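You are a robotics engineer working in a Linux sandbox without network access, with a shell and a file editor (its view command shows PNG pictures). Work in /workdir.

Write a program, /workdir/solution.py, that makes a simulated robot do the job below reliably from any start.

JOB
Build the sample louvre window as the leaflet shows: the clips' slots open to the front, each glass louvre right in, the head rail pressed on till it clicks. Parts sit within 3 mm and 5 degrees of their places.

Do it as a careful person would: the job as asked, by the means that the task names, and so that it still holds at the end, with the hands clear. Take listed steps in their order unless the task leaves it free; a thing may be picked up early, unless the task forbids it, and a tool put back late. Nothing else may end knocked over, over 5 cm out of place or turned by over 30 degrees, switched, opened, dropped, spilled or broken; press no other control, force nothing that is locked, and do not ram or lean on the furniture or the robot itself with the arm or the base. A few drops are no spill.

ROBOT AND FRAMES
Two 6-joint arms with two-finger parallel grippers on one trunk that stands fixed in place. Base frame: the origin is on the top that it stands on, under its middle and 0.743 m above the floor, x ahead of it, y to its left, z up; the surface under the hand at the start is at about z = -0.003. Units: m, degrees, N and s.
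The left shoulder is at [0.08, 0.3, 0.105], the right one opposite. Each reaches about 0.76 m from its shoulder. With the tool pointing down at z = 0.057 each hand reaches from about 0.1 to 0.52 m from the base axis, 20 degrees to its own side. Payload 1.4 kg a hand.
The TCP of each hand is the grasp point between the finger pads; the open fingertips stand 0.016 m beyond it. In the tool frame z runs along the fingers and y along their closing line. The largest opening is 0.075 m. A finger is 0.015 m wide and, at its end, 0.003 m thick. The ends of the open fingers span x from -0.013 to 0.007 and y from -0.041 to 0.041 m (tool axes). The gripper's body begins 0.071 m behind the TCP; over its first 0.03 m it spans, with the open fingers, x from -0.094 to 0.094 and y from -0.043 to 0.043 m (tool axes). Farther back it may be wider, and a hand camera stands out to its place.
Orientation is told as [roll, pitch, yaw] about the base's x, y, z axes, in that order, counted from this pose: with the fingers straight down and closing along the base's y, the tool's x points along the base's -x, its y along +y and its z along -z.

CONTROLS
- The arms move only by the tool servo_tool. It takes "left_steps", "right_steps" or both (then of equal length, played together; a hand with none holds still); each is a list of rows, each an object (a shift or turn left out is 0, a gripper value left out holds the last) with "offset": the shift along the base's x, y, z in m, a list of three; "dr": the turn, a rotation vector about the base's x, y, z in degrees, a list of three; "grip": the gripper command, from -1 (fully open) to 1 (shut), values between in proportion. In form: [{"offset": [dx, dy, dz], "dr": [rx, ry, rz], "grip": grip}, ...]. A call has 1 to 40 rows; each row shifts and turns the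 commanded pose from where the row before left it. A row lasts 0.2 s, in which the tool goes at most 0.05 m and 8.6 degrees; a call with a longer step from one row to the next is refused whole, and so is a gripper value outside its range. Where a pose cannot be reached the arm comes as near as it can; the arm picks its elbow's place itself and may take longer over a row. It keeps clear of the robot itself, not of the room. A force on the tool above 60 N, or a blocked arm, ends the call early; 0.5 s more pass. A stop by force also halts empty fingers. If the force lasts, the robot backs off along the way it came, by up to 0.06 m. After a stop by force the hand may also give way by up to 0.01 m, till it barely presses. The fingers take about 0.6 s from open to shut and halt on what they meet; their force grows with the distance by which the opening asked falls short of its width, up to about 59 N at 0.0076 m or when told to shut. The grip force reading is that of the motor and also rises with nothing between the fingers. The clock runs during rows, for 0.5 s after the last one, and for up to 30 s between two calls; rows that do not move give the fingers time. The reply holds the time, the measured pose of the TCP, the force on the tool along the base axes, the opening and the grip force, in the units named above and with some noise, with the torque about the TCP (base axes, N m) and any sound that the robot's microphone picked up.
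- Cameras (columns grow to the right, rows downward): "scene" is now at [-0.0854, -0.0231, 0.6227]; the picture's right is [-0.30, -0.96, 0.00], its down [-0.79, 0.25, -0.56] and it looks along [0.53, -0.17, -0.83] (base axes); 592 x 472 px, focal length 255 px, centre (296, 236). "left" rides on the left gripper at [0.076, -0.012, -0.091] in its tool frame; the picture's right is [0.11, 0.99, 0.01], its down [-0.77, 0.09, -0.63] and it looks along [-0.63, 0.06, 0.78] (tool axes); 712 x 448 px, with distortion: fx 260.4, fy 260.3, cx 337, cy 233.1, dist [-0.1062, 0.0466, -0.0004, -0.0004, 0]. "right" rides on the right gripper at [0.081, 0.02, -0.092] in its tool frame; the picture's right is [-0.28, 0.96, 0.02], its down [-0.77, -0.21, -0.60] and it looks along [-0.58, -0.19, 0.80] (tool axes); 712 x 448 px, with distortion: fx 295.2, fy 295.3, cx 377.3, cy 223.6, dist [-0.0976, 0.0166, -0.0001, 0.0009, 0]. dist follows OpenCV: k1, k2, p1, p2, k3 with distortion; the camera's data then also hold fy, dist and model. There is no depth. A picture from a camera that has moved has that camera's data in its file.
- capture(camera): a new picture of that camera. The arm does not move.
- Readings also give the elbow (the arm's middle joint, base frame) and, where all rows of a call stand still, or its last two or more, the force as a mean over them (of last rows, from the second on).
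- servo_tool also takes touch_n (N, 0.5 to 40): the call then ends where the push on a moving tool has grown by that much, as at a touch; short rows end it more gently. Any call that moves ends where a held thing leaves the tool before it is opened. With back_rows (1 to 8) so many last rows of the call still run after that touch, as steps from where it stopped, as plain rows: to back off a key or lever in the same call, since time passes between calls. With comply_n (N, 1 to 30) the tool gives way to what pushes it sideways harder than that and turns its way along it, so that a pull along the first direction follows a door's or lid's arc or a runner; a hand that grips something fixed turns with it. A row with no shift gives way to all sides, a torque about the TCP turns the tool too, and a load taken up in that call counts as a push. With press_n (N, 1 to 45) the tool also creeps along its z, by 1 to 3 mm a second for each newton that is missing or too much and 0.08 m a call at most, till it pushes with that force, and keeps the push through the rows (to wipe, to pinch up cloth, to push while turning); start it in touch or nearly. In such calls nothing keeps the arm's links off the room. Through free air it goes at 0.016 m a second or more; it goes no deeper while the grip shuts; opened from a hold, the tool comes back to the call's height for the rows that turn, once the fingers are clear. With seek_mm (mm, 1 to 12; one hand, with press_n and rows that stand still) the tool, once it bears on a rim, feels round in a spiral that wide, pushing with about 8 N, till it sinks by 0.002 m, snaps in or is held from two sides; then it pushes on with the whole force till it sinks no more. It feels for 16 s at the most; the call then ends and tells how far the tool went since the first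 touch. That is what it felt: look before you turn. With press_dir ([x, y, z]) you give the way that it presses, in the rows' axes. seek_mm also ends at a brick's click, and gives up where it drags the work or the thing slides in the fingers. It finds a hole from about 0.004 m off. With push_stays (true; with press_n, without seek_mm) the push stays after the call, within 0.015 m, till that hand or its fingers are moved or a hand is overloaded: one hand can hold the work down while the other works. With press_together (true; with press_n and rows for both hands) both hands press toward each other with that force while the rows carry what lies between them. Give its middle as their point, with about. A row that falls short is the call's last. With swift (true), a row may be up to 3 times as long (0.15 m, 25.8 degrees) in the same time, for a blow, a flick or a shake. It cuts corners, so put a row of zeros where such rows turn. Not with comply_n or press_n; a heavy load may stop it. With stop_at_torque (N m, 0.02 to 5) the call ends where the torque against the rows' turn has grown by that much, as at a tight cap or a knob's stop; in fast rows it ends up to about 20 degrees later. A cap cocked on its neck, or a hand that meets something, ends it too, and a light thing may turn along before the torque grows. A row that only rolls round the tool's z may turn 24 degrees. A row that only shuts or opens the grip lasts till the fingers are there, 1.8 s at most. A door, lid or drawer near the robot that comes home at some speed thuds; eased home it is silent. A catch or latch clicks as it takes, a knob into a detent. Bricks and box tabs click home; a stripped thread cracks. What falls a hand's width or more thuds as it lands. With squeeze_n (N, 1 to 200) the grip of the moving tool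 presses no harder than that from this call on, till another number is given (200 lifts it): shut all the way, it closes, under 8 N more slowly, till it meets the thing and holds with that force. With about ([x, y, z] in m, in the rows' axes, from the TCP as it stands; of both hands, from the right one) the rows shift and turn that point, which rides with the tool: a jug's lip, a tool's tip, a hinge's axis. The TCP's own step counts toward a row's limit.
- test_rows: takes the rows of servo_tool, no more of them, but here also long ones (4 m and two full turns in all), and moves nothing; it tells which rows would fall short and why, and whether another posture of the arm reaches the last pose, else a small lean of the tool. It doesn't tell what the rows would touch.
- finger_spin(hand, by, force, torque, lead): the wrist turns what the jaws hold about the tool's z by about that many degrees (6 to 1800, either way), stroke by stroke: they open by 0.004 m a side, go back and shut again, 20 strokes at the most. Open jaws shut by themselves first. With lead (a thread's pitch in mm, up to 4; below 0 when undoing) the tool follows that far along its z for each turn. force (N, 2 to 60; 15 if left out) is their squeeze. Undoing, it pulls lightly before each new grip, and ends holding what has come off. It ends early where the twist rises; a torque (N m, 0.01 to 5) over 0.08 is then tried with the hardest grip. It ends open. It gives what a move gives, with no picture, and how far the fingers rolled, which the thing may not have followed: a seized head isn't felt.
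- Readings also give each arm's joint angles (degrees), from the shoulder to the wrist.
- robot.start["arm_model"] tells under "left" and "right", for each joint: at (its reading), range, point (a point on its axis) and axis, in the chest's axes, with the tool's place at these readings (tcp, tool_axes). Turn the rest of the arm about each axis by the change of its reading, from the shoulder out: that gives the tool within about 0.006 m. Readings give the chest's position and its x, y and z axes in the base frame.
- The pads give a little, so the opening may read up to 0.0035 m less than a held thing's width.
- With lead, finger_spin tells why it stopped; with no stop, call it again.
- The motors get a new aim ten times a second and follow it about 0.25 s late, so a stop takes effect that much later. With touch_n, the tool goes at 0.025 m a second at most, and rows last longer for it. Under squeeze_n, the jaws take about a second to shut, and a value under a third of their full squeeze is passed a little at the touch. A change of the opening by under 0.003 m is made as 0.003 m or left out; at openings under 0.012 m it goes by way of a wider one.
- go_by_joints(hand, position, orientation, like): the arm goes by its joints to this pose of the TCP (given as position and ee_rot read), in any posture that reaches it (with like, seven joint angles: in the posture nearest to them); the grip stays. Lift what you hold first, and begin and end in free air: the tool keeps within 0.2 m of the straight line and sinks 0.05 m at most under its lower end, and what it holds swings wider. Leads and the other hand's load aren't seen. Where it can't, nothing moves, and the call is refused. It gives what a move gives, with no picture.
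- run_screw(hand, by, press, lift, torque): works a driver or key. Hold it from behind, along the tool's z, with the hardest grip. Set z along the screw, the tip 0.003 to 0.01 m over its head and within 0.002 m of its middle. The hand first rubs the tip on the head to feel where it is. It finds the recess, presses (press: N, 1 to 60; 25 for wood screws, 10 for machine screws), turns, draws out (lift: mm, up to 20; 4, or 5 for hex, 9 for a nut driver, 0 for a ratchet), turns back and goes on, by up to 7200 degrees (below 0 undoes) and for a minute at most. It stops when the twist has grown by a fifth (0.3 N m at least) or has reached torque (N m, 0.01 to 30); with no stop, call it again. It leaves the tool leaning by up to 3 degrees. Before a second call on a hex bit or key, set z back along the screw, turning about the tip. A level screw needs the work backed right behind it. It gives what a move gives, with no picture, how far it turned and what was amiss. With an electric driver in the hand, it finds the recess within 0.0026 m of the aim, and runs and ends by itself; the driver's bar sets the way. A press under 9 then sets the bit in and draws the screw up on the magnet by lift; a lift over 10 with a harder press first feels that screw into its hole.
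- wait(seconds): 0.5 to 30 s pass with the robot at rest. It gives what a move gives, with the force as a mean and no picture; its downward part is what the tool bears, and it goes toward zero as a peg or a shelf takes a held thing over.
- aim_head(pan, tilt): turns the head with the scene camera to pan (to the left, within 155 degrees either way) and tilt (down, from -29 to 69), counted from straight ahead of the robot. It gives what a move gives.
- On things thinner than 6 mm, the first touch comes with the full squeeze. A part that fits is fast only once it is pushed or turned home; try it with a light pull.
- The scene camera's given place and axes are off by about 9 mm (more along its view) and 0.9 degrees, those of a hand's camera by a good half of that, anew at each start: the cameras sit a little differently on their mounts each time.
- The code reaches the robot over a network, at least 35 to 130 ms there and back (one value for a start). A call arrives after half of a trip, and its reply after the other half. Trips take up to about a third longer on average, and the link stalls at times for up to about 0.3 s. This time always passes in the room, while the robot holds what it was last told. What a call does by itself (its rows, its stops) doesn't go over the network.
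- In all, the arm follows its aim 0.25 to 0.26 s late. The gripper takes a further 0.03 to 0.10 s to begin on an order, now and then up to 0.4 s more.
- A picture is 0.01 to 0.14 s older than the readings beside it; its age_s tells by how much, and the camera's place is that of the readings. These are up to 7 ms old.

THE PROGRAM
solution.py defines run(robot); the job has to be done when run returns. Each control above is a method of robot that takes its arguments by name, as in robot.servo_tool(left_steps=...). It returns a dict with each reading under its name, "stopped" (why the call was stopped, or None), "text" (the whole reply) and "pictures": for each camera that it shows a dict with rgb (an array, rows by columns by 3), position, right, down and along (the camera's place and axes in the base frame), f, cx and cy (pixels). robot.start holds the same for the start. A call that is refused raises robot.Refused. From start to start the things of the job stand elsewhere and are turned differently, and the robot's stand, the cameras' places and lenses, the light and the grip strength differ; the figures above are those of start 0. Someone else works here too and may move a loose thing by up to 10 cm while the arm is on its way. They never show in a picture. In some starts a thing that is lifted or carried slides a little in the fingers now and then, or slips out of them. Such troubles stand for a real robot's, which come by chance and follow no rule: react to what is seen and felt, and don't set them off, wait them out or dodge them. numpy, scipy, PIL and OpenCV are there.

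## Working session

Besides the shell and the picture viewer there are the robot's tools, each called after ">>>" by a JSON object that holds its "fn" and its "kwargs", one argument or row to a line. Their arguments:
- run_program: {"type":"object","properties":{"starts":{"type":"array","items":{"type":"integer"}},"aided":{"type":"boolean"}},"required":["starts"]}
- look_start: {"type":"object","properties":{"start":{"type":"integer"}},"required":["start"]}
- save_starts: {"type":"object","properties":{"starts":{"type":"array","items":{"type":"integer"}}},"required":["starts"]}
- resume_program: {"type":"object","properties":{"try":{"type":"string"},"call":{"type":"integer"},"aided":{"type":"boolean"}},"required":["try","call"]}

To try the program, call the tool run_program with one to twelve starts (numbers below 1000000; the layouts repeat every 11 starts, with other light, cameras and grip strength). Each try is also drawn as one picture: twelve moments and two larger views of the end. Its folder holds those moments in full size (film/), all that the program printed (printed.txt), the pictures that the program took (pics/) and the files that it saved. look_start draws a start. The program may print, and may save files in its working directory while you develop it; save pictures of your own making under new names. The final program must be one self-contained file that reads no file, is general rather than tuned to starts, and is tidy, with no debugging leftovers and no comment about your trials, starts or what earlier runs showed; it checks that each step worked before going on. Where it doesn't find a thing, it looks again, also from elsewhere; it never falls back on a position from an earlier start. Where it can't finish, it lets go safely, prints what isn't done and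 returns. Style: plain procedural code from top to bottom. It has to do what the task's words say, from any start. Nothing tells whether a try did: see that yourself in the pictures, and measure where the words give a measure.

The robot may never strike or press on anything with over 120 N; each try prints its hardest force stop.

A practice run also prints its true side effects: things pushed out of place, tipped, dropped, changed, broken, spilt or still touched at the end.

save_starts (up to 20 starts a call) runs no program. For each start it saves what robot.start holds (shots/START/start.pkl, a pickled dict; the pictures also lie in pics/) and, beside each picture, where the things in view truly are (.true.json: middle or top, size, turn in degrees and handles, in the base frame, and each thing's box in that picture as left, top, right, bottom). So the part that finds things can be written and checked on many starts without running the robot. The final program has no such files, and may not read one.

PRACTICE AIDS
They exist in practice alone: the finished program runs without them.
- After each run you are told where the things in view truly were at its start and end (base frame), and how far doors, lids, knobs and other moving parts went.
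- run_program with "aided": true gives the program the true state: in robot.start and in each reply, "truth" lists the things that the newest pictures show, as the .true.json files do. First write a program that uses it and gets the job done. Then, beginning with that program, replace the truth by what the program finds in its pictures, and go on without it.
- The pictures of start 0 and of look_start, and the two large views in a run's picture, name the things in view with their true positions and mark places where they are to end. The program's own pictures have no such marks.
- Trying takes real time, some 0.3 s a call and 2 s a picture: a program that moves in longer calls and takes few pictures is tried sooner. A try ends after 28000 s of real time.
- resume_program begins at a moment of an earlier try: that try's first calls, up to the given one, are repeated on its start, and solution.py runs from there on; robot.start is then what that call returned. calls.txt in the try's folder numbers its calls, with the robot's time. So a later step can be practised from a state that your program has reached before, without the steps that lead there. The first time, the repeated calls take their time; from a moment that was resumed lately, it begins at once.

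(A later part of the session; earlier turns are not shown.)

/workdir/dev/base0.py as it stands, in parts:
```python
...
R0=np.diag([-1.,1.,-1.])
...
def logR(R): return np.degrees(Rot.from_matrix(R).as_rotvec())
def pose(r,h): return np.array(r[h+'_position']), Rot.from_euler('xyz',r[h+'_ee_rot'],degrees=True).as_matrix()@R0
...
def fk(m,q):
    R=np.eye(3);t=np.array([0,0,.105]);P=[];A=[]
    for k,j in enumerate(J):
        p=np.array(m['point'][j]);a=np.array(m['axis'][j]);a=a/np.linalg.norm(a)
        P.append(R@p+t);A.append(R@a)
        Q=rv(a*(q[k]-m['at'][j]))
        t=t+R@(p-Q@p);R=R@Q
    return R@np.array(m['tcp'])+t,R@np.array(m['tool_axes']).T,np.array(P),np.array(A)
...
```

>>> {"fn": "run_program", "kwargs": {
  "starts": [0],
  "aided": true
}}

```text
start 0: the program ran to its end; ended at 27 s after 34 calls; force stops 0; side effects: the hand isn't clear of lv frame; picture: runs/003_start0/film.png
truly, at the start (base frame, m): louvre frame middle [0.327, -0.169, 0.094], turned -153.0 degrees; left blade clip middle [0.518, -0.406, 0.016], turned -76.0 degrees; right blade clip middle [0.069, -0.081, 0.016], turned 124.0 degrees; glass louvre middle [0.33, 0.125, 0.038], turned 129.0 degrees; left blade clip middle [0.12, -0.133, 0.016], turned 130.0 degrees; right blade clip middle [0.395, -0.431, 0.016], turned -87.0 degrees; glass louvre middle [0.301, 0.102, 0.038], turned 129.0 degrees; left blade clip middle [0.107, 0.095, 0.016], turned -42.0 degrees; right blade clip middle [0.165, -0.047, 0.016], turned -6.0 degrees; glass louvre middle [0.273, 0.079, 0.038], turned 129.0 degrees; left blade clip middle [0.415, -0.51, 0.016], turned 135.0 degrees; right blade clip middle [0.367, -0.327, 0.016], turned 93.0 degrees; glass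 louvre middle [0.245, 0.056, 0.038], turned 129.0 degrees; head rail middle [0.605, -0.337, 0.009], turned 111.0 degrees; blade stand middle [0.287, 0.09, 0.009], turned 129.0 degrees; leaflet middle [0.264, -0.601, 0.129], turned 128.0 degrees
truly, at the end (base frame, m): louvre frame middle [0.281, -0.128, 0.094], turned -139.0 degrees; right blade clip middle [0.069, -0.081, 0.016], turned 124.0 degrees; glass louvre middle [0.33, 0.125, 0.038], turned 129.0 degrees; left blade clip middle [0.12, -0.133, 0.016], turned 130.0 degrees; glass louvre middle [0.3, 0.103, 0.038], turned 129.0 degrees; left blade clip middle [0.107, 0.095, 0.016], turned -42.0 degrees; right blade clip middle [0.165, -0.047, 0.016], turned -6.0 degrees; glass louvre middle [0.271, 0.081, 0.038], turned 129.0 degrees; right blade clip middle [0.387, -0.353, 0.016], turned 90.0 degrees; glass louvre middle [0.243, 0.057, 0.038], turned 129.0 degrees; head rail middle [0.605, -0.337, 0.009], turned 111.0 degrees; blade stand middle [0.287, 0.09, 0.009], turned 129.0 degrees; leaflet middle [0.264, -0.601, 0.129], turned 128.0 degrees
, -90.0]
right_force: [0.6, -0.5, 2.6]
right_wrist_torque: [0.17, 0.06, 0.02]
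right_width: 0.075
right_gripper_force: 0.1
right_joint angles: [-15.4, 9.4, 0.0, 94.2, 84.3, 107.6, 77.4]
right_elbow: [0.1209, -0.3169, 0.365]
right joints allow a turn about the tool's z of: [30.0, -210.0]
chest position: [0.0001, -0.0001, 0.1051]
chest axes: [[1.0, 0.0, 0.0], [0.0, 1.0, 0.0], [0.0, 0.0, 1.0]]
head pan, tilt: [-17.2, 56.1]
right to [ 0.3  -0.42  0.18] err mm [ -58.3   55.5 -129.5] [ 8.7  9.4 35.9] F [2.9, 0.3, 1.7] None [] q [-16.6, -5.3, 0.0, 126.5, 66.7, 107.7, 76.6]
right to [ 0.4  -0.53  0.18] err mm [ -56.5   56.2 -127. ] [ 9.5  8.5 35.6] F [-5.2, 2.7, -1.6] None [] q [-29.1, 23.3, 0.0, 92.5, 69.7, 108.5, 69.0]
right to [ 0.4  -0.38  0.3 ] err mm [ -58.4   54.4 -129.3] [ 0.2  0.1 37.8] F [5.7, -1.6, 1.9] None [] q [-7.5, 12.7, 0.0, 80.0, 87.4, 89.9, 14.7]
right to [ 0.367 -0.327  0.12 ] err mm [ -46.7   49.4 -106.2] [-1.6 -2.5 37.3] F [3.6, -2.8, 16.2] None [] q [10.1, 9.1, 0.0, 120.7, 47.6, 91.2, -27.1]
right to [ 0.367 -0.327  0.07 ] err mm [-49.5  48.9 -61.9] [-1.3 -1.5 37.3] F [1.1, -3.9, 53.4] None [] q [10.0, 9.9, 0.0, 121.3, 47.1, 91.1, -27.2]
right to [ 0.44 -0.46  0.07] err mm [-108.8  162.8  -48.6] [27.3  2.4 31.5] F [-4.0, 24.3, 41.1] None [] q [-7.6, 23.6, 0.0, 103.9, 66.2, 66.6, -42.6]
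right to [ 0.53 -0.4   0.07] err mm [-197.8  119.8  -32.5] [23.3 28.8 25.9] F [2.5, 0.9, 0.8] stopped in row 4 (right hand): the arm was blocked (hand on something outside); the commanded pose is now the measured one [] q [-0.2, 42.8, 0.0, 80.1, 91.1, 75.1, -31.6]
right to [ 0.58 -0.34  0.09] err mm [-185.2  107.4  -47.9] [13.4 26.  32.2] F [5.9, -0.4, -0.6] None [] q [7.1, 39.7, 0.0, 74.0, 80.3, 74.8, -25.1]
right to [ 0.45 -0.3   0.28] err mm [ -84.    79.2 -193.6] [18.1 13.8 29.9] F [4.3, -0.5, 0.1] None [] q [9.1, 33.9, 0.0, 74.3, 87.6, 73.8, -23.4]
right to [ 0.42 -0.13  0.25] err mm [ -75.8   30.3 -173.3] [ 9.4 17.8 23.4] F [-6.9, -6.0, 1.0] None [] q [30.9, 40.7, 0.0, 64.5, 88.7, 75.5, -21.5]
right to [ 0.25 -0.21  0.25] err mm [ -71.5   51.4 -183.6] [11.7 17.3 24. ] F [8.6, 0.5, 3.5] None [] q [37.6, 1.5, 0.0, 120.5, 68.9, 72.2, -15.4]
right to [ 0.33 -0.2   0.27] err mm [ -83.2   43.8 -183.4] [-19.3  11.7  23. ] F [-0.9, -0.5, 0.5] None [] q [53.0, 11.2, 0.0, 106.5, 83.8, 96.6, -86.0]
right hand would fall short: row 1 (row 1: joint 4 at its end (1 is at the shoulder); short by 0.271 m and 0.0 degrees; no clear posture reaches the last pose from here)
```

```bash
cd /workdir; head -c 5000 runs/003_start0/printed.txt; ls runs/003_start0 runs/003_start0/pics; head -20 runs/003_start0/calls.txt | cut -c1-300
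```

```text
{'name': 'louvre frame', 'centre': [0.327, -0.169, 0.094], 'size': [0.279, 0.106, 0.194], 'yaw': -153.0, 'tilt': 0, 'foot_top_z': [-0.003, 0.191]}
right to [ 0.304 -0.32   0.3  ] err mm [   0.    15.2 -126. ] [0.3 0.6 0.7] F [3.4, 0.3, 1.6] None [] q [-1.0, 4.9, 0.0, 88.4, 87.3, 89.7, -1.7]
time_s: 1.0
left_position: [0.3962, 0.2964, 0.1203]
left_ee_rot: [-0.3, 1.0, 0.0]
left_force: [0.3, 0.6, -0.6]
left_wrist_torque: [0.03, 0.02, 0.03]
left_width: 0.075
left_gripper_force: 0.1
left_joint angles: [0.5, 25.3, 0.0, 74.9, 80.9, 89.7, 0.4]
left_elbow: [0.193, 0.2991, 0.3439]
right_position: [0.304, -0.3048, 0.174]
right_ee_rot: [0.3, 0.6, 0.7]
right_force: [3.4, 0.3, 1.6]
right_wrist_torque: [-0.02, -0.01, -0.06]
right_width: 0.075
right_gripper_force: 0.0
right_joint angles: [-1.0, 4.9, 0.0, 88.4, 87.3, 89.7, -1.7]
right_elbow: [0.1029, -0.301, 0.3681]
right hand out of reach, approached as far as the arm can: row 2 (row 2: joint 4 at its end (1 is at the shoulder); short by 0.009 m and 0.0 degrees)
right joints allow a turn about the tool's z of: [110.0, -110.0]
chest position: [0.0001, -0.0001, 0.1051]
chest axes: [[1.0, 0.0, 0.0], [0.0, 1.0, 0.0], [0.0, 0.0, 1.0]]
head pan, tilt: [-17.2, 56.1]
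{'stopped': None, 'time_s': 1.0, 'left_position': [0.3962, 0.2964, 0.1203], 'left_ee_rot': [-0.3, 1.0, 0.0], 'left_force': [0.3, 0.6, -0.6], 'left_wrist_torque': [0.03, 0.02, 0.03], 'left_width': 0.075, 'left_gripper_force': 0.1, 'left_joint angles': [0.5, 25.3, 0.0, 74.9, 80.9, 89.7, 0.4], 'left_elbow': [0.193, 0.2991, 0.3439], 'right_position': [0.304, -0.3048, 0.174], 'right_ee_rot': [0.3, 0.6, 0.7], 'right_force': [3.4, 0.3, 1.6], 'right_wrist_torque': [-0.02, -0.01, -0.06], 'right_width': 0.075, 'right_gripper_force': 0.0, 'right_joint angles': [-1.0, 4.9, 0.0, 88.4, 87.3, 89.7, -1.7], 'right_elbow': [0.1029, -0.301, 0.3681], 'right hand out of reach, approached as far as the arm can': 'row 2 (row 2: joint 4 at its end (1 is at the shoulder); short by 0.009 m and 0.0 degrees)', "right joints allow a turn about the tool's z of": [110.0, -110.0], 'chest position': [0.0001, -0.0001, 0.1051], 'chest axes': [[1.0, 0.0, 0.0], [0.0, 1.0, 0.0], [0.0, 0.0, 1.0]], 'head pan, tilt': [-17.2, 56.1], 'truth': [{'name': 'louvre frame', 'centre': [0.327, -0.169, 0.094], 'size': [0.279, 0.106, 0.194], 'yaw': -153.0, 'tilt': 0, 'foot_top_z': [-0.003, 0.191]}, {'name': 'left blade clip', 'centre': [0.518, -0.406, 0.016], 'size': [0.033, 0.042, 0.038], 'yaw': -76.0, 'tilt': 0, 'foot_top_z': [-0.003, 0.035]}, {'name': 'right blade clip', 'centre': [0.069, -0.081, 0.016], 'size': [0.033, 0.042, 0.038], 'yaw': 124.0, 'tilt': 0, 'foot_top_z': [-0.003, 0.035]}, {'name': 'glass louvre', 'centre': [0.33, 0.125, 0.038], 'size': [0.188, 0.067, 0.006], 'yaw': 129.0, 'tilt': 90, 'foot_top_z': [0.004, 0.072]}, {'name': 'left blade clip', 'centre': [0.12, -0.133, 0.016], 'size': [0.033, 0.042, 0.038], 'yaw': 130.0, 'tilt': 0, 'foot_top_z': [-0.003, 0.035]}, {'name': 'right blade clip', 'centre': [0.395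, -0.431, 0.016], 'size': [0.033, 0.042, 0.038], 'yaw': -87.0, 'tilt': 0, 'foot_top_z': [-0.003, 0.035]}, {'name': 'glass louvre', 'centre': [0.301, 0.102, 0.038], 'size': [0.188, 0.067, 0.006], 'yaw': 129.0, 'tilt': 90, 'foot_top_z': [0.004, 0.072]}, {'name': 'left blade clip', 'centre': [0.107, 0.095, 0.016], 'size': [0.033, 0.042, 0.038], 'yaw': -42.0, 'tilt': 0, 'foot_top_z': [-0.003, 0.035]}, {'name': 'right blade clip', 'centre': [0.165, -0.047, 0.016], 'size': [0.033, 0.042, 0.038], 'yaw': -6.0, 'tilt': 0, 'foot_top_z': [-0.003, 0.035]}, {'name': 'glass louvre', 'centre': [0.273, 0.079, 0.038], 'size': [0.188, 0.067, 0.006], 'yaw': 129.0, 'tilt': 90, 'foot_top_z': [0.004, 0.072]}, {'name': 'left blade clip', 'centre': [0.415, -0.51, 0.016], 'size': [0.033, 0.042, 0.038], 'yaw': 135.0, 'tilt': 0, 'foot_top_z': [-0.003, 0.035]}, {'name': 'right blade clip', 'centre': [0.367, -0.327, 0.016], 'size': [0.033, 0.042, 0.038], 'yaw': 93.0, 'tilt': 0, 'foot_top_z': [-0.003, 0.035]}, {'name': 'glass louvre', 'centre': [0.245, 0.056, 0.038], 'size': [0.188, 0.067, 0.006], 'yaw': 129.0, 'tilt': 90, 'foot_top_z': [0.004, 0.072]}, {'name': 'head rail', 'centre': [0.605, -0.337, 0.009], 'size': [0.241, 0.035, 0.025], 'yaw': 111.0, 'tilt': 0, 'foot_top_z': [-0.003, 0.021]}, {'name': 'blade stand', 'centre': [0.287, 0.09, 0.009], 'size': [0.125, 0.142, 0.025], 'yaw': 129.0, 'tilt': 0, 'foot_top_z': [-0.003, 0.022]}, {'name': 'leaflet', 'centre': [0.264, -0.601, 0.129], 'size': [0.421, 0.193, 0.266], 'yaw': 128.0, 'tilt': 0, 'foot_top_z': [-0.003, 0.262]}]}
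right to [ 0.4  -0.38  0.3 ] err mm [ -61.8   51.9 -128.4] [ 0.2  0.1 38.2] F [-2.9, 0.4, -2.6] None [] q [-8.0, 12.1, 0.0, 80.5, 87.6, 89.9, 13.8]
right to [ 0.4  -0.38  0.3 ] err mm [ -58.8   54.9 -127.1] [ 0.3 -0.1 38.4] F [3.9, -0.2, 2.7] None [] q [-13.6, 6.2, 0.0, 87.2, 86.7, 89.7, 68.0]
right to [ 0.38 -0.44  0.25] err mm [ -60.1   58.4 -125.5] [ 8.4  9.2 36.2] F [0.6, -0.5, 2.6] None [] q [-15.4, 9runs/003_start0:
calls.txt
film
film.png
log.pkl
pics
printed.txt
solution.py

runs/003_start0/pics:
000_left.json
000_left.png
000_right.json
000_right.png
000_scene.json
000_scene.png
002_scene.json
002_scene.png
003_right.json
003_right.png
005_right.json
005_right.png
007_right.json
007_right.png
009_right.json
009_right.png
012_right.json
012_right.png
014_right.json
014_right.png
015_scene.json
015_scene.png
018_right.json
018_right.png
021_right.json
021_right.png
023_right.json
023_right.png
025_right.json
025_right.png
027_right.json
027_right.png
030_right.json
030_right.png
032_right.json
032_right.png
034_right.json
034_right.png
037_right.json
037_right.png
1 1.0 s servo_tool
2 1.0 s capture
3 1.1 s capture
4 2.4 s servo_tool
5 2.5 s capture
6 4.6 s servo_tool
7 4.7 s capture
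8 5.8 s servo_tool
9 5.9 s capture
10 7.2 s servo_tool
11 7.3 s capture
12 8.9 s servo_tool
13 8.9 s capture
14 9.0 s capture
15 11.7 s servo_tool
16 13.9 s servo_tool
17 13.9 s capture
18 14.9 s servo_tool
19 14.9 s capture
20 16.5 s servo_tool
```

```bash
cd /workdir; cat > dev/mont.py <<'E'
import sys,cv2,numpy as np
# usage: mont.py out cols scale rot180 files...
out,cols,sc,rot=sys.argv[1],int(sys.argv[2]),float(sys.argv[3]),int(sys.argv[4])
ims=[]
for f in sys.argv[5:]:
    i=cv2.imread(f)
    if rot and 'scene' not in f:i=i[::-1,::-1].copy()
    i=cv2.resize(i,None,fx=sc,fy=sc,interpolation=cv2.INTER_CUBIC if sc>1 else cv2.INTER_AREA)
    cv2.putText(i,f.split('/')[-1][:-4],(3,12),0,.4,(0,255,255),1)
    ims.append(i)
H=max(i.shape[0] for i in ims);W=max(i.shape[1] for i in ims)
rows=-(-len(ims)//cols);M=np.zeros((rows*H,cols*W,3),np.uint8)
for k,i in enumerate(ims):M[k//cols*H:k//cols*H+i.shape[0],k%cols*W:k%cols*W+i.shape[1]]=i
cv2.imwrite(out,M)
E
cd runs/003_start0/pics; python3 ../../../dev/mont.py /workdir/dev/a.png 2 1 1 007_right.png 009_right.png 012_right.png 014_right.png
```

```text
(no output)
```

View /workdir/dev/a.png

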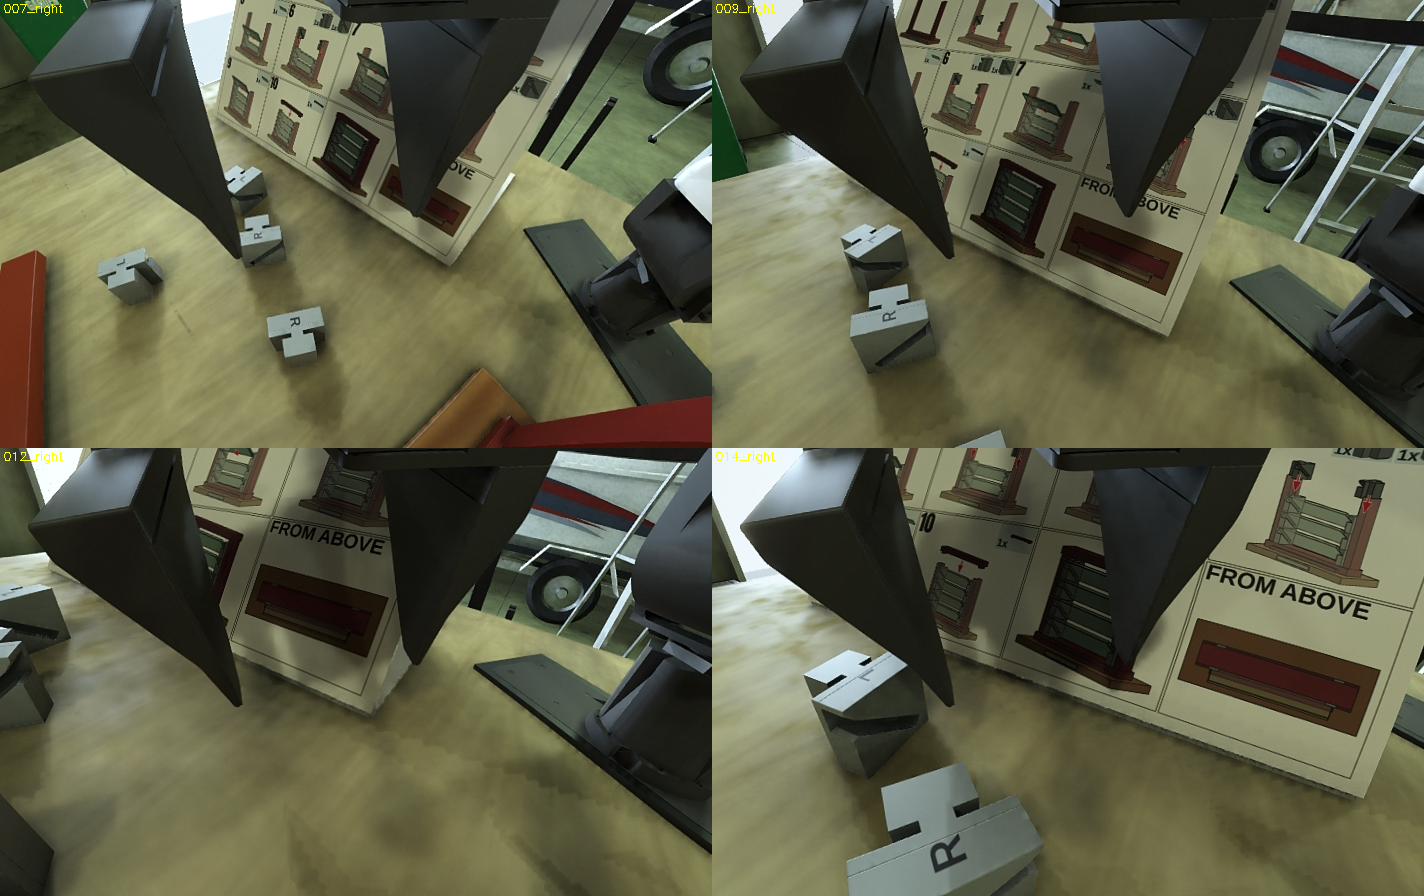

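```bash
cd /workdir; cat > dev/k1.py <<'E'
exec(open('dev/base0.py').read())
np.set_printoptions(precision=5,suppress=True,linewidth=160)
for s in (0,1,5):
  d=pickle.load(open(f'shots/{s}/start.pkl','rb'))
  for h in('left','right'):
    m=d['arm_model'][h]
    t,R,P,A=fk(m,[0,0,90,90,90,0])
    print(h,t,logR(R@R0),P.ravel(), A.round(2).ravel() if s==0 else '')
d=pickle.load(open(f'shots/0/start.pkl','rb'))
L=pickle.load(open('runs/003_start0/log.pkl','rb'))
for r in L[::2]:
    q=np.array(r['right_joint angles'])[J]
    t,R,_,_=fk(d['arm_model']['right'],q);p,Q=pose(r,'right')
    print((t-p)*1e3,logR(R@Q.T))
for s in range(20):
  d=pickle.load(open(f'shots/{s}/start.pkl','rb'))
  o=[]
  for h in('left','right'):
    p,R=pose(d,h);c=d['pictures'][h]
    o+=[(R.T@(c['position']-p)).round(3),(R.T@c['along']).round(2),c['f']]
  print(s,*o,d['right_position'],d['head pan, tilt'])
E
python3 dev/k1.py
```

```text
left [0.28095 0.30004 0.18873] [0.0006  0.00064 0.00592] [0.06    0.3     0.0641  0.08    0.29995 0.105   0.07998 0.29997 0.36906 0.32496 0.30001 0.42904 0.36446 0.29999 0.35502 0.32497 0.29999 0.31972] [ 0.  0. -1. -0.  1.  0. -0.  1.  0. -0.  1.  0.  1.  0. -0.  0. -0.  1.]
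right [ 0.28103 -0.29997  0.18875] [-0.00441  0.0029  -0.00824] [ 0.06    -0.3      0.0641   0.08    -0.29996  0.105    0.08002 -0.30002  0.369    0.325   -0.29995  0.42902  0.36446 -0.30005  0.35503  0.32499 -0.29998
  0.3197 ] [ 0.  0.  1.  0.  1.  0.  0.  1.  0.  0.  1.  0. -1.  0.  0. -0. -0. -1.]
left [0.28094 0.30006 0.1887 ] [-0.00353  0.01012 -0.00168] [0.06    0.3     0.0641  0.08    0.29995 0.105   0.07997 0.29997 0.36901 0.32499 0.30001 0.429   0.36447 0.3     0.35501 0.32503 0.30006 0.31969] 
right [ 0.28101 -0.29996  0.18871] [ 0.00441 -0.00304  0.00134] [ 0.06    -0.3      0.0641   0.08    -0.29997  0.105    0.07999 -0.29993  0.36903  0.32496 -0.29995  0.42907  0.36449 -0.29997  0.35501  0.32496 -0.29993
  0.31975] 
left [0.28096 0.29998 0.18872] [-0.00658 -0.00117 -0.00481] [0.06    0.3     0.0641  0.08    0.29993 0.105   0.07994 0.29999 0.36898 0.32498 0.29996 0.42908 0.36446 0.30001 0.35505 0.32496 0.30002 0.31977] 
right [ 0.28099 -0.29995  0.18875] [-0.00198  0.00251  0.00642] [ 0.06    -0.3      0.0641   0.08    -0.29995  0.105    0.07999 -0.3      0.36906  0.32499 -0.29994  0.42898  0.36447 -0.30002  0.35505  0.32494 -0.30002
  0.31974] Traceback (most recent call last):
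  File "/workdir/dev/k1.py", line 12, in <module>
    q=np.array(r['right_joint angles'])[J]
               ~^^^^^^^^^^^^^^^^^^^^^^
KeyError: 'right_joint angles'
```

```bash
cd /workdir; python3 - <<'E'
exec(open('dev/base0.py').read())
np.set_printoptions(precision=5,suppress=True,linewidth=160)
L=pickle.load(open('runs/003_start0/log.pkl','rb'))
print({k:(v if k not in('pictures','truth') else '..') for k,v in L[1].items()})
for s in range(20):
  d=pickle.load(open(f'shots/{s}/start.pkl','rb'))
  o=[]
  for h in('left','right'):
    p,R=pose(d,h);c=d['pictures'][h]
    o+=[(R.T@(c['position']-p)).round(3),(R.T@c['along']).round(2),c['f']]
  print(s,*o,np.round(d['right_position'],2),np.round(d['right_ee_rot']))
E
```

```text
{'stopped': None, 'text': 'taken', 'taken': '', 'truth': '..', 'pictures': '..'}
0 [ 0.077 -0.012 -0.09 ] [-0.63  0.07  0.78] 260.4 [ 0.081  0.02  -0.093] [-0.58 -0.18  0.8 ] 295.2 [ 0.3  -0.3   0.13] [0. 1. 1.]
1 [ 0.076 -0.013 -0.089] [-0.66  0.14  0.73] 274.2 [ 0.083  0.014 -0.09 ] [-0.59 -0.18  0.79] 279.5 [ 0.3  -0.3   0.13] [0. 1. 0.]
2 [ 0.084 -0.013 -0.094] [-0.62  0.13  0.77] 327.3 [ 0.084  0.02  -0.095] [-0.66 -0.11  0.75] 342.6 [ 0.4  -0.3   0.13] [0. 1. 0.]
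3 [ 0.083 -0.01  -0.092] [-0.64  0.17  0.75] 264.8 [ 0.076  0.016 -0.091] [-0.68 -0.11  0.73] 364.6 [ 0.29 -0.38  0.13] [-0.  1. -1.]
4 [ 0.083 -0.012 -0.093] [-0.6   0.13  0.79] 294.4 [ 0.082  0.022 -0.094] [-0.58 -0.16  0.8 ] 332.9 [ 0.4  -0.3   0.12] [0. 2. 0.]
5 [ 0.078 -0.021 -0.094] [-0.68  0.15  0.72] 317.3 [ 0.082  0.022 -0.094] [-0.68 -0.13  0.72] 354.8 [ 0.4  -0.3   0.12] [0. 2. 0.]
6 [ 0.081 -0.012 -0.09 ] [-0.67  0.16  0.72] 249.6 [ 0.085  0.01  -0.09 ] [-0.62 -0.17  0.77] 320.2 [ 0.37 -0.49  0.12] [-0. -0. -0.]
7 [ 0.081 -0.013 -0.089] [-0.59  0.12  0.8 ] 309.8 [ 0.081  0.021 -0.089] [-0.62 -0.11  0.77] 262.9 [ 0.4  -0.3   0.12] [ 0.  1. -1.]
8 [ 0.084 -0.012 -0.089] [-0.63  0.14  0.76] 307.9 [ 0.077  0.011 -0.09 ] [-0.62 -0.08  0.78] 259.5 [ 0.4  -0.3   0.12] [0. 1. 0.]
9 [ 0.077 -0.018 -0.09 ] [-0.64  0.09  0.77] 290.4 [ 0.081  0.01  -0.09 ] [-0.65 -0.18  0.73] 308.1 [ 0.4  -0.3   0.12] [ 0.  1. -0.]
10 [ 0.086 -0.015 -0.091] [-0.59  0.06  0.8 ] 351.1 [ 0.076  0.015 -0.091] [-0.63 -0.16  0.76] 258.6 [ 0.29 -0.37  0.13] [ 1.  1. -0.]
11 [ 0.083 -0.019 -0.089] [-0.65  0.09  0.75] 280.7 [ 0.081  0.02  -0.09 ] [-0.7  -0.09  0.7 ] 317.8 [ 0.27 -0.47  0.12] [-1.  0. -0.]
12 [ 0.086 -0.012 -0.091] [-0.61  0.07  0.79] 272.7 [ 0.08   0.02  -0.092] [-0.69 -0.09  0.72] 267.1 [ 0.3  -0.3   0.13] [0. 1. 0.]
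13 [ 0.078 -0.014 -0.089] [-0.59  0.13  0.8 ] 249.5 [ 0.085  0.013 -0.093] [-0.67 -0.15  0.73] 337.9 [ 0.4  -0.3   0.13] [0. 1. 0.]
14 [ 0.084 -0.01  -0.092] [-0.64  0.19  0.74] 262.4 [ 0.084  0.019 -0.095] [-0.62 -0.17  0.77] 323.9 [ 0.29 -0.38  0.13] [-0.  1. -1.]
15 [ 0.085 -0.012 -0.093] [-0.7   0.1   0.71] 315.4 [ 0.086  0.012 -0.095] [-0.69 -0.17  0.71] 246.4 [ 0.4  -0.3   0.12] [0. 2. 0.]
16 [ 0.078 -0.02  -0.093] [-0.6   0.16  0.78] 299.8 [ 0.076  0.015 -0.089] [-0.59 -0.19  0.79] 261.0 [ 0.4  -0.3   0.12] [0. 2. 0.]
17 [ 0.077 -0.015 -0.091] [-0.66  0.19  0.73] 319.2 [ 0.076  0.019 -0.091] [-0.59 -0.19  0.78] 288.8 [ 0.37 -0.48  0.12] [-0. -0. -0.]
18 [ 0.081 -0.018 -0.088] [-0.66  0.18  0.73] 253.3 [ 0.077  0.018 -0.092] [-0.68 -0.08  0.73] 337.0 [ 0.4  -0.3   0.12] [-0.  1.  0.]
19 [ 0.082 -0.013 -0.092] [-0.58  0.15  0.8 ] 246.2 [ 0.085  0.01  -0.094] [-0.65 -0.15  0.74] 284.8 [ 0.4  -0.3   0.12] [0. 1. 0.]
```

```bash
cd /workdir
cat > dev/base0.py <<'E'
import numpy as np, cv2, pickle, time
from scipy.spatial.transform import Rotation as Rot
np.set_printoptions(precision=4,suppress=True,linewidth=160)
R0=np.diag([-1.,1.,-1.])
def rv(v): return cv2.Rodrigues(np.radians(np.array(v,float)))[0]
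def Rz(a): return rv([0,0,a])
def Ry(a): return rv([0,a,0])
def Rx(a): return rv([a,0,0])
def logR(R): return np.degrees(Rot.from_matrix(R).as_rotvec())
def pose(r,h): return np.array(r[h+'_position']), Rot.from_euler('xyz',r[h+'_ee_rot'],degrees=True).as_matrix()@R0
def base(h): return np.array([.06,.3 if h=='left' else -.3,.105])
def joints(r,h):
    q=np.array(r[h+'_joint angles'])[[0,1,3,4,5,6]]
    return q if h=='right' else q*[-1,1,1,1,-1,-1]+[0,0,0,0,180,0]
LO=np.array([-148,-88,2,-88,2,-118.]);HI=np.array([148,118,175,88,178,118.])
def fk(h,q):
    R=Rz(q[0]);p=base(h)+R@[.02,0,0]
    R=R@Ry(q[1]);p=p+R@[0,0,.264]
    R=R@Ry(q[2]-90);p=p+R@[.245,0,.06]
    R=R@Ry(q[3]-90);p=p+R@[0,0,-.074]
    R=R@Rx(90-q[4])@Rz(-q[5])@R0
    return p+R@[.044,0,.1663],R
def ik(h,p,R):
    w=np.array(p)-R@[.044,0,.1663]-base(h)
    q1=np.degrees(np.arctan2(w[1],w[0]))
    M=Rz(-q1)@R@R0
    pitch=np.arctan2(M[0,2],M[2,2]);q5=90+np.degrees(np.arcsin(M[1,2]));q6=-np.degrees(np.arctan2(M[1,0],M[1,1]))
    x=np.hypot(w[0],w[1])-.02+.074*np.sin(pitch);z=w[2]+.074*np.cos(pitch)
    a,b=.264,np.hypot(.245,.06);d=np.hypot(x,z)
    if d>a+b-1e-4:return None
    q2=np.degrees(np.arctan2(x,z)-np.arccos((a*a+d*d-b*b)/(2*a*d)))
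    q3=180-np.degrees(np.arccos((a*a+b*b-d*d)/(2*a*b))-np.arctan2(.06,.245))
    return np.array([q1,q2,q3,np.degrees(pitch)+180-q2-q3,q5,q6])
def margin(q): return -99 if q is None else min((q-LO).min(),(HI-q).min())
S={}
def init(robot):
    S['robot']=robot;S['r']=robot.start;S['cmd']={h:pose(robot.start,h) for h in('left','right')};S['log']=[];S['moves']=[]
    S['cam']={}
    for h in('left','right'):
        p,R=pose(robot.start,h);c=robot.start['pictures'][h]
        S['cam'][h]=(R.T@(c['position']-p),R.T@np.array([c['right'],c['down'],c['along']]).T)
def send(h,poses,grip=None,hold=0,**kw):
    p0,Q0=S['cmd'][h];rows=[]
    for p,R in poses:
        q=ik(h,p,R)
        assert margin(q)>0.5,(p,q)
        rows.append({'offset':list(p-p0),'dr':list(logR(R@Q0.T))});p0,Q0=p,R
    rows+=[{'offset':[0,0,0]} for i in range(hold)]
    if grip is not None: rows[0]['grip']=grip
    for i in range(0,len(rows),40):
        r=S['robot'].servo_tool(**{h+'_steps':rows[i:i+40]},**kw)
    S['cmd'][h]=(p,R);S['r']=r
    a,Q=pose(r,h)
    S['moves'].append((h,p,R,{k:v for k,v in r.items() if k not in('truth','pictures')}))
    print(h[0],np.round(p,3),'err',np.round((a-p)*1e3,1),np.round(logR(Q@R.T),1),'dq',np.round(joints(r,h)-q,1),'F',r[h+'_force'],r['stopped'] or '',[(k,r[k]) for k in r if 'reach' in k or 'sound' in k] or '')
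    if r['stopped']:S['cmd'][h]=(a,Q)
    return r
def line(h,p,R,step=.03,rot=7,**kw):
    p0,Q0=S['cmd'][h];d=np.array(p)-p0;w=logR(R@Q0.T)
    n=max(1,int(np.ceil(max(np.linalg.norm(d)/step,np.linalg.norm(w)/rot))))
    return send(h,[(p0+d*i/n,rv(w*i/n)@Q0) for i in range(1,n+1)],**kw)
def jmove(h,p,R,**kw):
    q0=ik(h,*S['cmd'][h]);q=ik(h,p,R)
    assert margin(q)>.5,(p,q)
    d=np.abs(q-q0);dd=q-q0
    n=int(max(d[:3].max()/2.5,(d[0]+abs(dd[1:4].sum())+d[4]+d[5])/8))+1
    return send(h,[fk(h,q0+(q-q0)*i/n) for i in range(1,n+1)],**kw)
def snap(c):
    r=S['robot'].capture(camera=c);r['read']={k:v for k,v in S['r'].items() if k not in('truth','pictures')};S['log'].append(r);return r
def look_pose(h,target,dist,R):
    cp,cR=S['cam'][h]
    return np.array(target)-R@cR[:,2]*dist-R@cp,R
def save(): pickle.dump((S['log'],S['moves']),open('log.pkl','wb'))
class Dry:
    def __init__(s,n): s.start=pickle.load(open(f'shots/{n}/start.pkl','rb'))
    def servo_tool(s,**k): return s.start
    def capture(s,**k): return {}
    def aim_head(s,**k): return s.start
    def wait(s,**k): return s.start
E
python3 - <<'E'
exec(open('dev/base0.py').read())
d=pickle.load(open(f'shots/6/start.pkl','rb'))
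for h in('left','right'):
    print(joints(d,h),ik(h,*pose(d,h)),fk(h,joints(d,h))[0]-pose(d,h)[0])
print('tilt range (outward) by radius (cols) and height, roll 0 / roll 90')
for roll in(0,90):
  print('      ',*[f'{r:9.2f}' for r in np.arange(.15,.76,.05)])
  for z in(.02,.06,.1,.15,.2,.25,.28,.35):
    o=[]
    for r in np.arange(.15,.76,.05):
        ok=[t for t in range(-60,120,1) if margin(ik('right',[.06+r,-.3,z],Ry(-t)@Rz(roll)@R0))>3 and abs(ik('right',[.06+r,-.3,z],Ry(-t)@Rz(roll)@R0)[0])<60]
        o.append(f'{min(ok):4d}..{max(ok):3d}' if ok else '     -   ')
    print(f'{z:6.2f}',*o)
E
```

```text
[-0.4 25.2 76.  79.7 90.2 -0.4] [-0.3916 25.2251 75.8651 79.8085 90.2061 -0.3915] [-0.0001 -0.     -0.0004]
[-27.7  28.2  70.2  81.2  90.4 -27.1] [-27.6981  28.1855  70.1957  81.2124  90.3533 -27.1985] [-0.     -0.0001 -0.0001]
tilt range (outward) by radius (cols) and height, roll 0 / roll 90
            0.15      0.20      0.25      0.30      0.35      0.40      0.45      0.50      0.55      0.60      0.65      0.70      0.75
  0.02  -53.. 49  -43.. 52  -34.. 56  -26.. 65  -18.. 78  -10.. 81   -2.. 84    8.. 88   20.. 93   31.. 98   43..105   55..117   72..115
  0.06  -40.. 53  -33.. 65  -26.. 65  -19.. 71  -12.. 84   -5.. 87    3.. 89   12.. 92   23.. 97   34..102   45..108   58..119   74..119
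  0.10  -23.. 58  -20.. 69  -16.. 75  -11.. 79   -6.. 89    0.. 93    7.. 94   16.. 97   27..101   38..105   49..112   61..119   77..119
  0.15   -2.. 65   -4.. 76   -4.. 87   -1.. 89    3.. 99    8..100   14..101   23..103   33..106   43..110   53..116   65..119   81..119
  0.20   16.. 73   11.. 83    9.. 99   10..101   13..109   17..108   22..108   30..109   39..112   49..116   59..119   71..119   87..119
  0.25   30.. 75   24.. 93   21..111   21..113   22..117   26..115   31..115   38..116   47..118   56..119   66..119   77..119   95..119
  0.28   37.. 75   31.. 99   28..118   27..119   28..119   31..119   36..119   43..119   52..119   60..119   70..119   82..119  101..119
  0.35   51.. 75   46..119   43..119   41..119   42..119   45..119   50..119   56..119   64..119   72..119   81..119   94..119      -   
            0.15      0.20      0.25      0.30      0.35      0.40      0.45      0.50      0.55      0.60      0.65      0.70      0.75
  0.02  -48.. 44  -41.. 43  -34.. 47  -28.. 56  -22.. 71  -15.. 75   -8.. 79    0.. 84   10.. 89   21.. 96   33..105   46..119   64..102
  0.06  -34.. 48  -30.. 55  -26.. 56  -21.. 62  -16.. 78  -10.. 80   -4.. 84    4.. 88   13.. 93   24.. 99   36..108   49..119   66..107
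  0.10  -17.. 48  -18.. 67  -16.. 65  -13.. 70   -9.. 84   -4.. 86    1.. 89    8.. 92   17.. 97   28..103   39..111   52..119   68..111
  0.15    4.. 48   -2.. 74   -4.. 77   -3.. 80    0.. 93    4.. 94    8.. 95   14.. 98   23..102   33..108   44..116   56..119   73..114
  0.20   21.. 48   12.. 82    9.. 89    8.. 92    9..101   12..101   16..102   21..105   29..108   39..113   50..119   62..119   79..116
  0.25   38.. 48   24.. 91   20..100   18..105   18..109   20..109   24..109   29..111   37..115   46..119   56..119   68..119   88..115
  0.28      -      31.. 98   26..108   24..116   24..114   25..113   29..114   34..115   42..119   51..119   61..119   73..119   95..112
  0.35      -      45..119   40..119   37..119   36..119   38..119   41..119   46..119   54..119   62..119   72..119   86..119      -   <string>:31: RuntimeWarning: invalid value encountered in arccos
<string>:32: RuntimeWarning: invalid value encountered in arccos
```

```bash
cd /workdir; cat >> dev/base0.py <<'E'
def view(h,cam,target,up=12):
    """camera at cam, target seen 'up' degrees away from the fingers"""
    cp,cR=S['cam'][h];z=np.array(target,float)-cam;z/=np.linalg.norm(z)
    x=np.cross(z,[0.01,0.02,1]);x/=np.linalg.norm(x);best=None
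    for a in range(0,360,10):
        R=np.array([x,np.cross(z,x),z]).T@Rz(a)@Rx(-up)@cR.T;p=np.array(cam)-R@cp
        q=ik(h,p,R);m=margin(q)
        sc=min(m,8)+p[2]*100 if m>2 else m-100
        if best is None or sc>best[0]:best=(sc,p,R)
    return best[1:]
E
cat > dev/t1.py <<'E'
def run(robot):
    init(robot)
    h='right'
    jmove(h,[.36,-.34,.30],Ry(-45)@R0)
    snap('scene')
    def v(c,t,up=12,h=h): jmove(h,*view(h,np.array(c),t,up),hold=1);snap(h)
    v([.47,-.42,.26],[.28,-.58,.14])
    v([.44,-.45,.29],[.27,-.59,.2],20)
    v([.46,-.5,.27],[.33,-.66,.2],20)
    jmove(h,[.42,-.34,.32],Ry(-55)@R0)
    A=np.array([.422,-.120,.191]);u=np.array([.891,.454,0]);n=np.array([-.454,.891,0]);z=np.array([0,0,1.])
    v(A-.12*u+.2*z,A-.08*u-.1*z)
    v(A-.07*u+.12*z,A)
    v(A-.05*u+.06*z,A,20)
    v(A-.01*u+.1*z,A,28)
    v(A-.04*u-.05*n+.07*z,A,20)
    v(A-.07*u+.03*z,A,20)
    jmove(h,[.42,-.34,.34],Ry(-55)@R0)
    C=np.array([.518,-.406,.016])
    v(C+[-.08,0,.16],C)
    v(C+[-.06,0.02,.085],C,22)
    v(C+[-.02,0.06,.085],C,22)
    v(C+[-.01,0.0,.12],C,28)
    jmove(h,[.48,-.36,.2],Ry(-45)@R0)
    # rail
    R=Rz(21)@Ry(0)@Rz(-90)@R0
    R=rv(np.array([np.cos(np.radians(111)),np.sin(np.radians(111)),0])*-18)@R
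    jmove(h,[.605,-.337,.07],R);snap(h)
    line(h,[.605,-.337,.024],R,hold=2);snap(h)
    line(h,[.605,-.337,.024],R,grip=1,hold=3);snap(h);print(S['r']['text'])
    line(h,[.59,-.337,.09],R)
    jmove(h,[.6,-.28,.4],Ry(-90)@Rz(-90)@R0)
    jmove(h,[.45,-.08,.4],Rz(70)@Ry(-100)@Rz(-90)@R0);snap(h);snap('scene')
    g='left'
    jmove(g,[.4,.3,.3],Ry(-55)@R0)
    v([.3,.22,.3],[.287,.09,.04],h=g)
    v([.4,.2,.33],[.327,-.169,.094],h=g)
    v([.47,.12,.42],[.45,-.08,.4],h=g)
    v([.42,.07,.45],[.36,-.04,.4],20,h=g)
    v([.52,.03,.45],[.55,-.11,.4],20,h=g)
    save()
E
cat dev/base0.py dev/t1.py > solution.py; python3 -c "
from solution import *
run(Dry(0))" | cut -c1-40 | grep -v _
```

```text
r [ 0.36 -0.34  0.3 ] err [ -56.2   42.5Traceback (most recent call last):
  File "<string>", line 3, in <module>
    run(Dry(0))
    ~~~^^^^^^^^
  File "/workdir/solution.py", line 96, in run
    v([.47,-.42,.26],[.28,-.58,.14])
    ~^^^^^^^^^^^^^^^^^^^^^^^^^^^^^^^
  File "/workdir/solution.py", line 95, in v
    def v(c,t,up=12,h=h): jmove(h,*view(h,np.array(c),t,up),hold=1);snap(h)
                          ~~~~~^^^^^^^^^^^^^^^^^^^^^^^^^^^^^^^^^^^^
  File "/workdir/solution.py", line 64, in jmove
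    assert margin(q)>.5,(p,q)
           ^^^^^^^^^^^^
AssertionError: (array([ 0.363 , -0.4632,  0.2124]), array([  -0.8556,   22.3734,   85.4769,  115.1296,  149.6023, -136.9301]))
```

```bash
cd /workdir; python3 - <<'E'
s=open('dev/t1.py').read()
s=s.replace("""    v([.47,-.42,.26],[.28,-.58,.14])
    v([.44,-.45,.29],[.27,-.59,.2],20)
    v([.46,-.5,.27],[.33,-.66,.2],20)
""","""    jmove(h,[.38,-.50,.30],Rz(-100)@Ry(-70)@R0,grip=1);snap(h)
    jmove(h,[.36,-.54,.36],Rz(-105)@Ry(-80)@R0);snap(h)
    jmove(h,[.36,-.54,.36],Rz(-105)@Ry(-80)@R0,grip=-1,hold=3);snap(h)
    jmove(h,[.40,-.6,.3],Rz(-110)@Ry(-80)@R0);snap(h)
    jmove(h,[.32,-.52,.31],Rz(-100)@Ry(-80)@R0);snap(h)
""")
open('dev/t1.py','w').write(s)
E
cat dev/base0.py dev/t1.py > solution.py; python3 -c "
from solution import *
run(Dry(0))" 2>&1| cut -c1-150 | grep -v "dq"
```

```text
Traceback (most recent call last):
  File "<string>", line 3, in <module>
    run(Dry(0))
    ~~~^^^^^^^^
  File "/workdir/solution.py", line 96, in run
    jmove(h,[.38,-.50,.30],Rz(-100)@Ry(-70)@R0,grip=1);snap(h)
    ~~~~~^^^^^^^^^^^^^^^^^^^^^^^^^^^^^^^^^^^^^^^^^^^^^
  File "/workdir/solution.py", line 64, in jmove
    assert margin(q)>.5,(p,q)
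           ^^^^^^^^^^^^
AssertionError: ([0.38, -0.5, 0.3], array([-10.0282,  25.2728,  47.8635, 106.7862, 160.    ,  89.9176]))
```

```bash
cd /workdir; cat > dev/k2.py <<'E'
exec(open('dev/base0.py').read())
import json,sys
from scipy.optimize import differential_evolution as de
for s in(0,3,10):
  init(Dry(s));h='right'
  t=[t for t in json.load(open(f'shots/{s}/pics/000_scene.true.json'))['things'] if t['name']=='leaflet'][0]
  u=Rz(t['yaw'])[:,0];n=-Rz(t['yaw'])[:,1];c=np.array(t['centre']);L,D,H=t['size']
  P=np.array([c+a*u*L/2+n*D/2*(1-b)*.7+[0,0,H*(b-.5)] for a,b in((-1,0),(1,0),(1,1),(-1,1))])
  pc=S['r']['pictures'][h]
  def f(q):
    p,R=fk(h,q);cp,cR=S['cam'][h];X=(P-p-R@cp)@(R@cR)
    if X[:,2].min()<.03:return 1e3-X[:,2].min()
    uv=X[:,:2]/X[:,2:]*pc['f']+[pc['cx'],pc['cy']]
    out=np.clip(-uv,0,None).sum()+np.clip(uv-[712,260],0,None).sum()
    return -np.sqrt(abs(cv2.contourArea(uv.astype('f4'))))+out+3000*max(0,.28-p[2])+3000*max(0,.28-(p+R@cp)[2])
  r=de(f,list(zip(np.maximum(LO+4,[-40,-10,0,-99,0,-200]),np.minimum(HI-4,[40,80,110,99,200,200]))),seed=1,maxiter=100)
  print(s,r.fun,list(r.x.round()),fk(h,r.x)[0])
E
python3 dev/k2.py
```

```text
0 -263.75629134354386 [np.float64(-40.0), np.float64(-10.0), np.float64(72.0), np.float64(84.0), np.float64(109.0), np.float64(75.0)] [ 0.2729 -0.4974  0.3216]
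3 -309.88027347114206 [np.float64(14.0), np.float64(26.0), np.float64(67.0), np.float64(84.0), np.float64(152.0), np.float64(-78.0)] [ 0.469  -0.3671  0.2802]
10 -254.8927140167387 [np.float64(16.0), np.float64(34.0), np.float64(55.0), np.float64(69.0), np.float64(153.0), np.float64(-78.0)] [ 0.5343 -0.3356  0.2799]
```

```bash
cd /workdir; python3 - <<'E'
s=open('dev/t1.py').read()
a=s.index("    jmove(h,[.38,-.50,.30]");b=s.index("    jmove(h,[.42,-.34,.32]")
s=s[:a]+"""    if robot.start['right_position'][1]<-.35:
        jmove(h,*fk(h,[14,20,62,80,152,-78]));snap(h)
        jmove(h,*fk(h,[14,26,67,84,152,-78]));snap(h)
        save();return
    jmove(h,*fk(h,[-40,-10,70,84,109,75]));snap(h)
"""+s[b:]
open('dev/t1.py','w').write(s)
E
cat dev/base0.py dev/t1.py > solution.py; python3 -c "
from solution import *
run(Dry(0));run(Dry(3))" 2>&1| cut -c1-150 | grep -v "dq"| grep -v "^[a-z]*_"
```

```text
Traceback (most recent call last):
  File "<string>", line 3, in <module>
    run(Dry(0));run(Dry(3))
    ~~~^^^^^^^^
  File "/workdir/solution.py", line 119, in run
    jmove(h,[.605,-.337,.07],R);snap(h)
    ~~~~~^^^^^^^^^^^^^^^^^^^^^^
  File "/workdir/solution.py", line 64, in jmove
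    assert margin(q)>.5,(p,q)
           ^^^^^^^^^^^^
AssertionError: ([0.605, -0.337, 0.07], None)
```

```bash
cd /workdir; python3 - <<'E'
s=open('dev/t1.py').read()
a=s.index("    # rail")
s=s[:a]+"""    g='left'
    jmove(g,[.4,.3,.3],Ry(-55)@R0)
    v([.2,.22,.25],[.287,.09,.04],h=g)
    v([.2,.2,.17],[.287,.09,.04],h=g)
    v([.32,.2,.33],[.327,-.169,.094],h=g)
    v([.26,.04,.25],[.327,-.169,.094],h=g)
    v([.33,-.0,.25],A,20,h=g)
    v([.28,-.08,.25],A-.214*u,20,h=g)
    save()
"""
s=s.replace("    if robot.start['right_position'][1]<-.35:","""    if robot.start['truth'][0]['yaw']==71:
        g='left'
        R=Rz(-22)@Ry(-60)@R0;p=np.array([.711,-.089,.008])-.05*Rz(-22)[:,0]
        jmove(g,[.55,.15,.15],R)
        jmove(g,p+[-.05,.02,.06],R);snap(g)
        line(g,p+[0,0,.02],R,hold=2);snap(g)
        line(g,p+[0,0,.01],R,hold=2);snap(g)
        line(g,p+[0,0,.01],R,grip=1,hold=3);snap(g);print(S['r']['left_width'])
        line(g,p+[-.01,0,.06],R)
        jmove(g,[.6,.1,.35],Rz(-22)@Ry(-90)@R0)
        jmove(g,[.55,-.05,.38],Rz(-50)@Ry(-100)@Rz(-90)@R0);snap(g);snap('scene')
        p,R=S['cmd'][g];ax=R@np.array([-.5,0,.866]);dn=R@np.array([.866,0,.5]);print(ax,dn)
        v(p+.05*ax+.25*dn,p+.05*ax)
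        v(p+.05*ax+.17*dn+[0,0,.08],p+.05*ax)
        v(p+.12*ax+.12*dn+[0,0,.03],p+.15*ax,25)
        v(p+.12*ax+.08*dn+[0,0,.08],p+.15*ax,25)
        save();return
    if robot.start['right_position'][1]<-.35:""")
open('dev/t1.py','w').write(s)
E
cat dev/base0.py dev/t1.py > solution.py; python3 -c "
from solution import *
for s,y in((0,0),(3,0),(9,71)):
  d=Dry(s);d.start['truth']=[{'yaw':y}];run(d)" 2>&1| cut -c1-150 | grep -v "dq"| grep -v "^[a-z]*_"
```

```text
/workdir/solution.py:31: RuntimeWarning: invalid value encountered in arccos
  q2=np.degrees(np.arctan2(x,z)-np.arccos((a*a+d*d-b*b)/(2*a*d)))
/workdir/solution.py:32: RuntimeWarning: invalid value encountered in arccos
  q3=180-np.degrees(np.arccos((a*a+b*b-d*d)/(2*a*b))-np.arctan2(.06,.245))
Traceback (most recent call last):
  File "<string>", line 4, in <module>
    d=Dry(s);d.start['truth']=[{'yaw':y}];run(d)
                                          ~~~^^^
  File "/workdir/solution.py", line 108, in run
    v(p+.05*ax+.25*dn,p+.05*ax)
    ~^^^^^^^^^^^^^^^^^^^^^^^^^^
  File "/workdir/solution.py", line 95, in v
    def v(c,t,up=12,h=h): jmove(h,*view(h,np.array(c),t,up),hold=1);snap(h)
                          ~~~~~^^^^^^^^^^^^^^^^^^^^^^^^^^^^^^^^^^^^
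  File "/workdir/solution.py", line 64, in jmove
    assert margin(q)>.5,(p,q)
           ^^^^^^^^^^^^
AssertionError: (array([ 0.6876, -0.0627,  0.3741]), None)
0.075
[ 0.1652 -0.9747  0.1504] [0.9799 0.1795 0.0868]
```

```bash
cd /workdir; sed -i 's/Rz(-50)@Ry(-100)@Rz(-90)@R0/Rz(-70)@Ry(-95)@Rz(90)@R0/; s/\[.55,-.05,.38\]/[.57,-.07,.38]/' dev/t1.py; sed -i 's/if d>a+b-1e-4:/if d>a+b-1e-4 or d<.05:/' dev/base0.py
cat dev/base0.py dev/t1.py > solution.py; python3 -c "
from solution import *
for s,y in((0,0),(3,0),(9,71)):
  d=Dry(s);d.start['truth']=[{'yaw':y}];run(d)" 2>&1| cut -c1-150 | grep -v "dq"| grep -v "^[a-z]*_"
```

```text
Traceback (most recent call last):
  File "<string>", line 4, in <module>
    d=Dry(s);d.start['truth']=[{'yaw':y}];run(d)
                                          ~~~^^^
  File "/workdir/solution.py", line 111, in run
    v(p+.12*ax+.08*dn+[0,0,.08],p+.15*ax,25)
    ~^^^^^^^^^^^^^^^^^^^^^^^^^^^^^^^^^^^^^^^
  File "/workdir/solution.py", line 95, in v
    def v(c,t,up=12,h=h): jmove(h,*view(h,np.array(c),t,up),hold=1);snap(h)
                          ~~~~~^^^^^^^^^^^^^^^^^^^^^^^^^^^^^^^^^^^^
  File "/workdir/solution.py", line 64, in jmove
    assert margin(q)>.5,(p,q)
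           ^^^^^^^^^^^^
AssertionError: (array([ 0.6683, -0.2095,  0.3662]), array([ -1.3899,  42.9968,  27.0903,  48.8054,  61.8385, 136.3624]))
0.075
[ 0.7649 -0.6397  0.0755] [-0.6434 -0.7642  0.0436]
```

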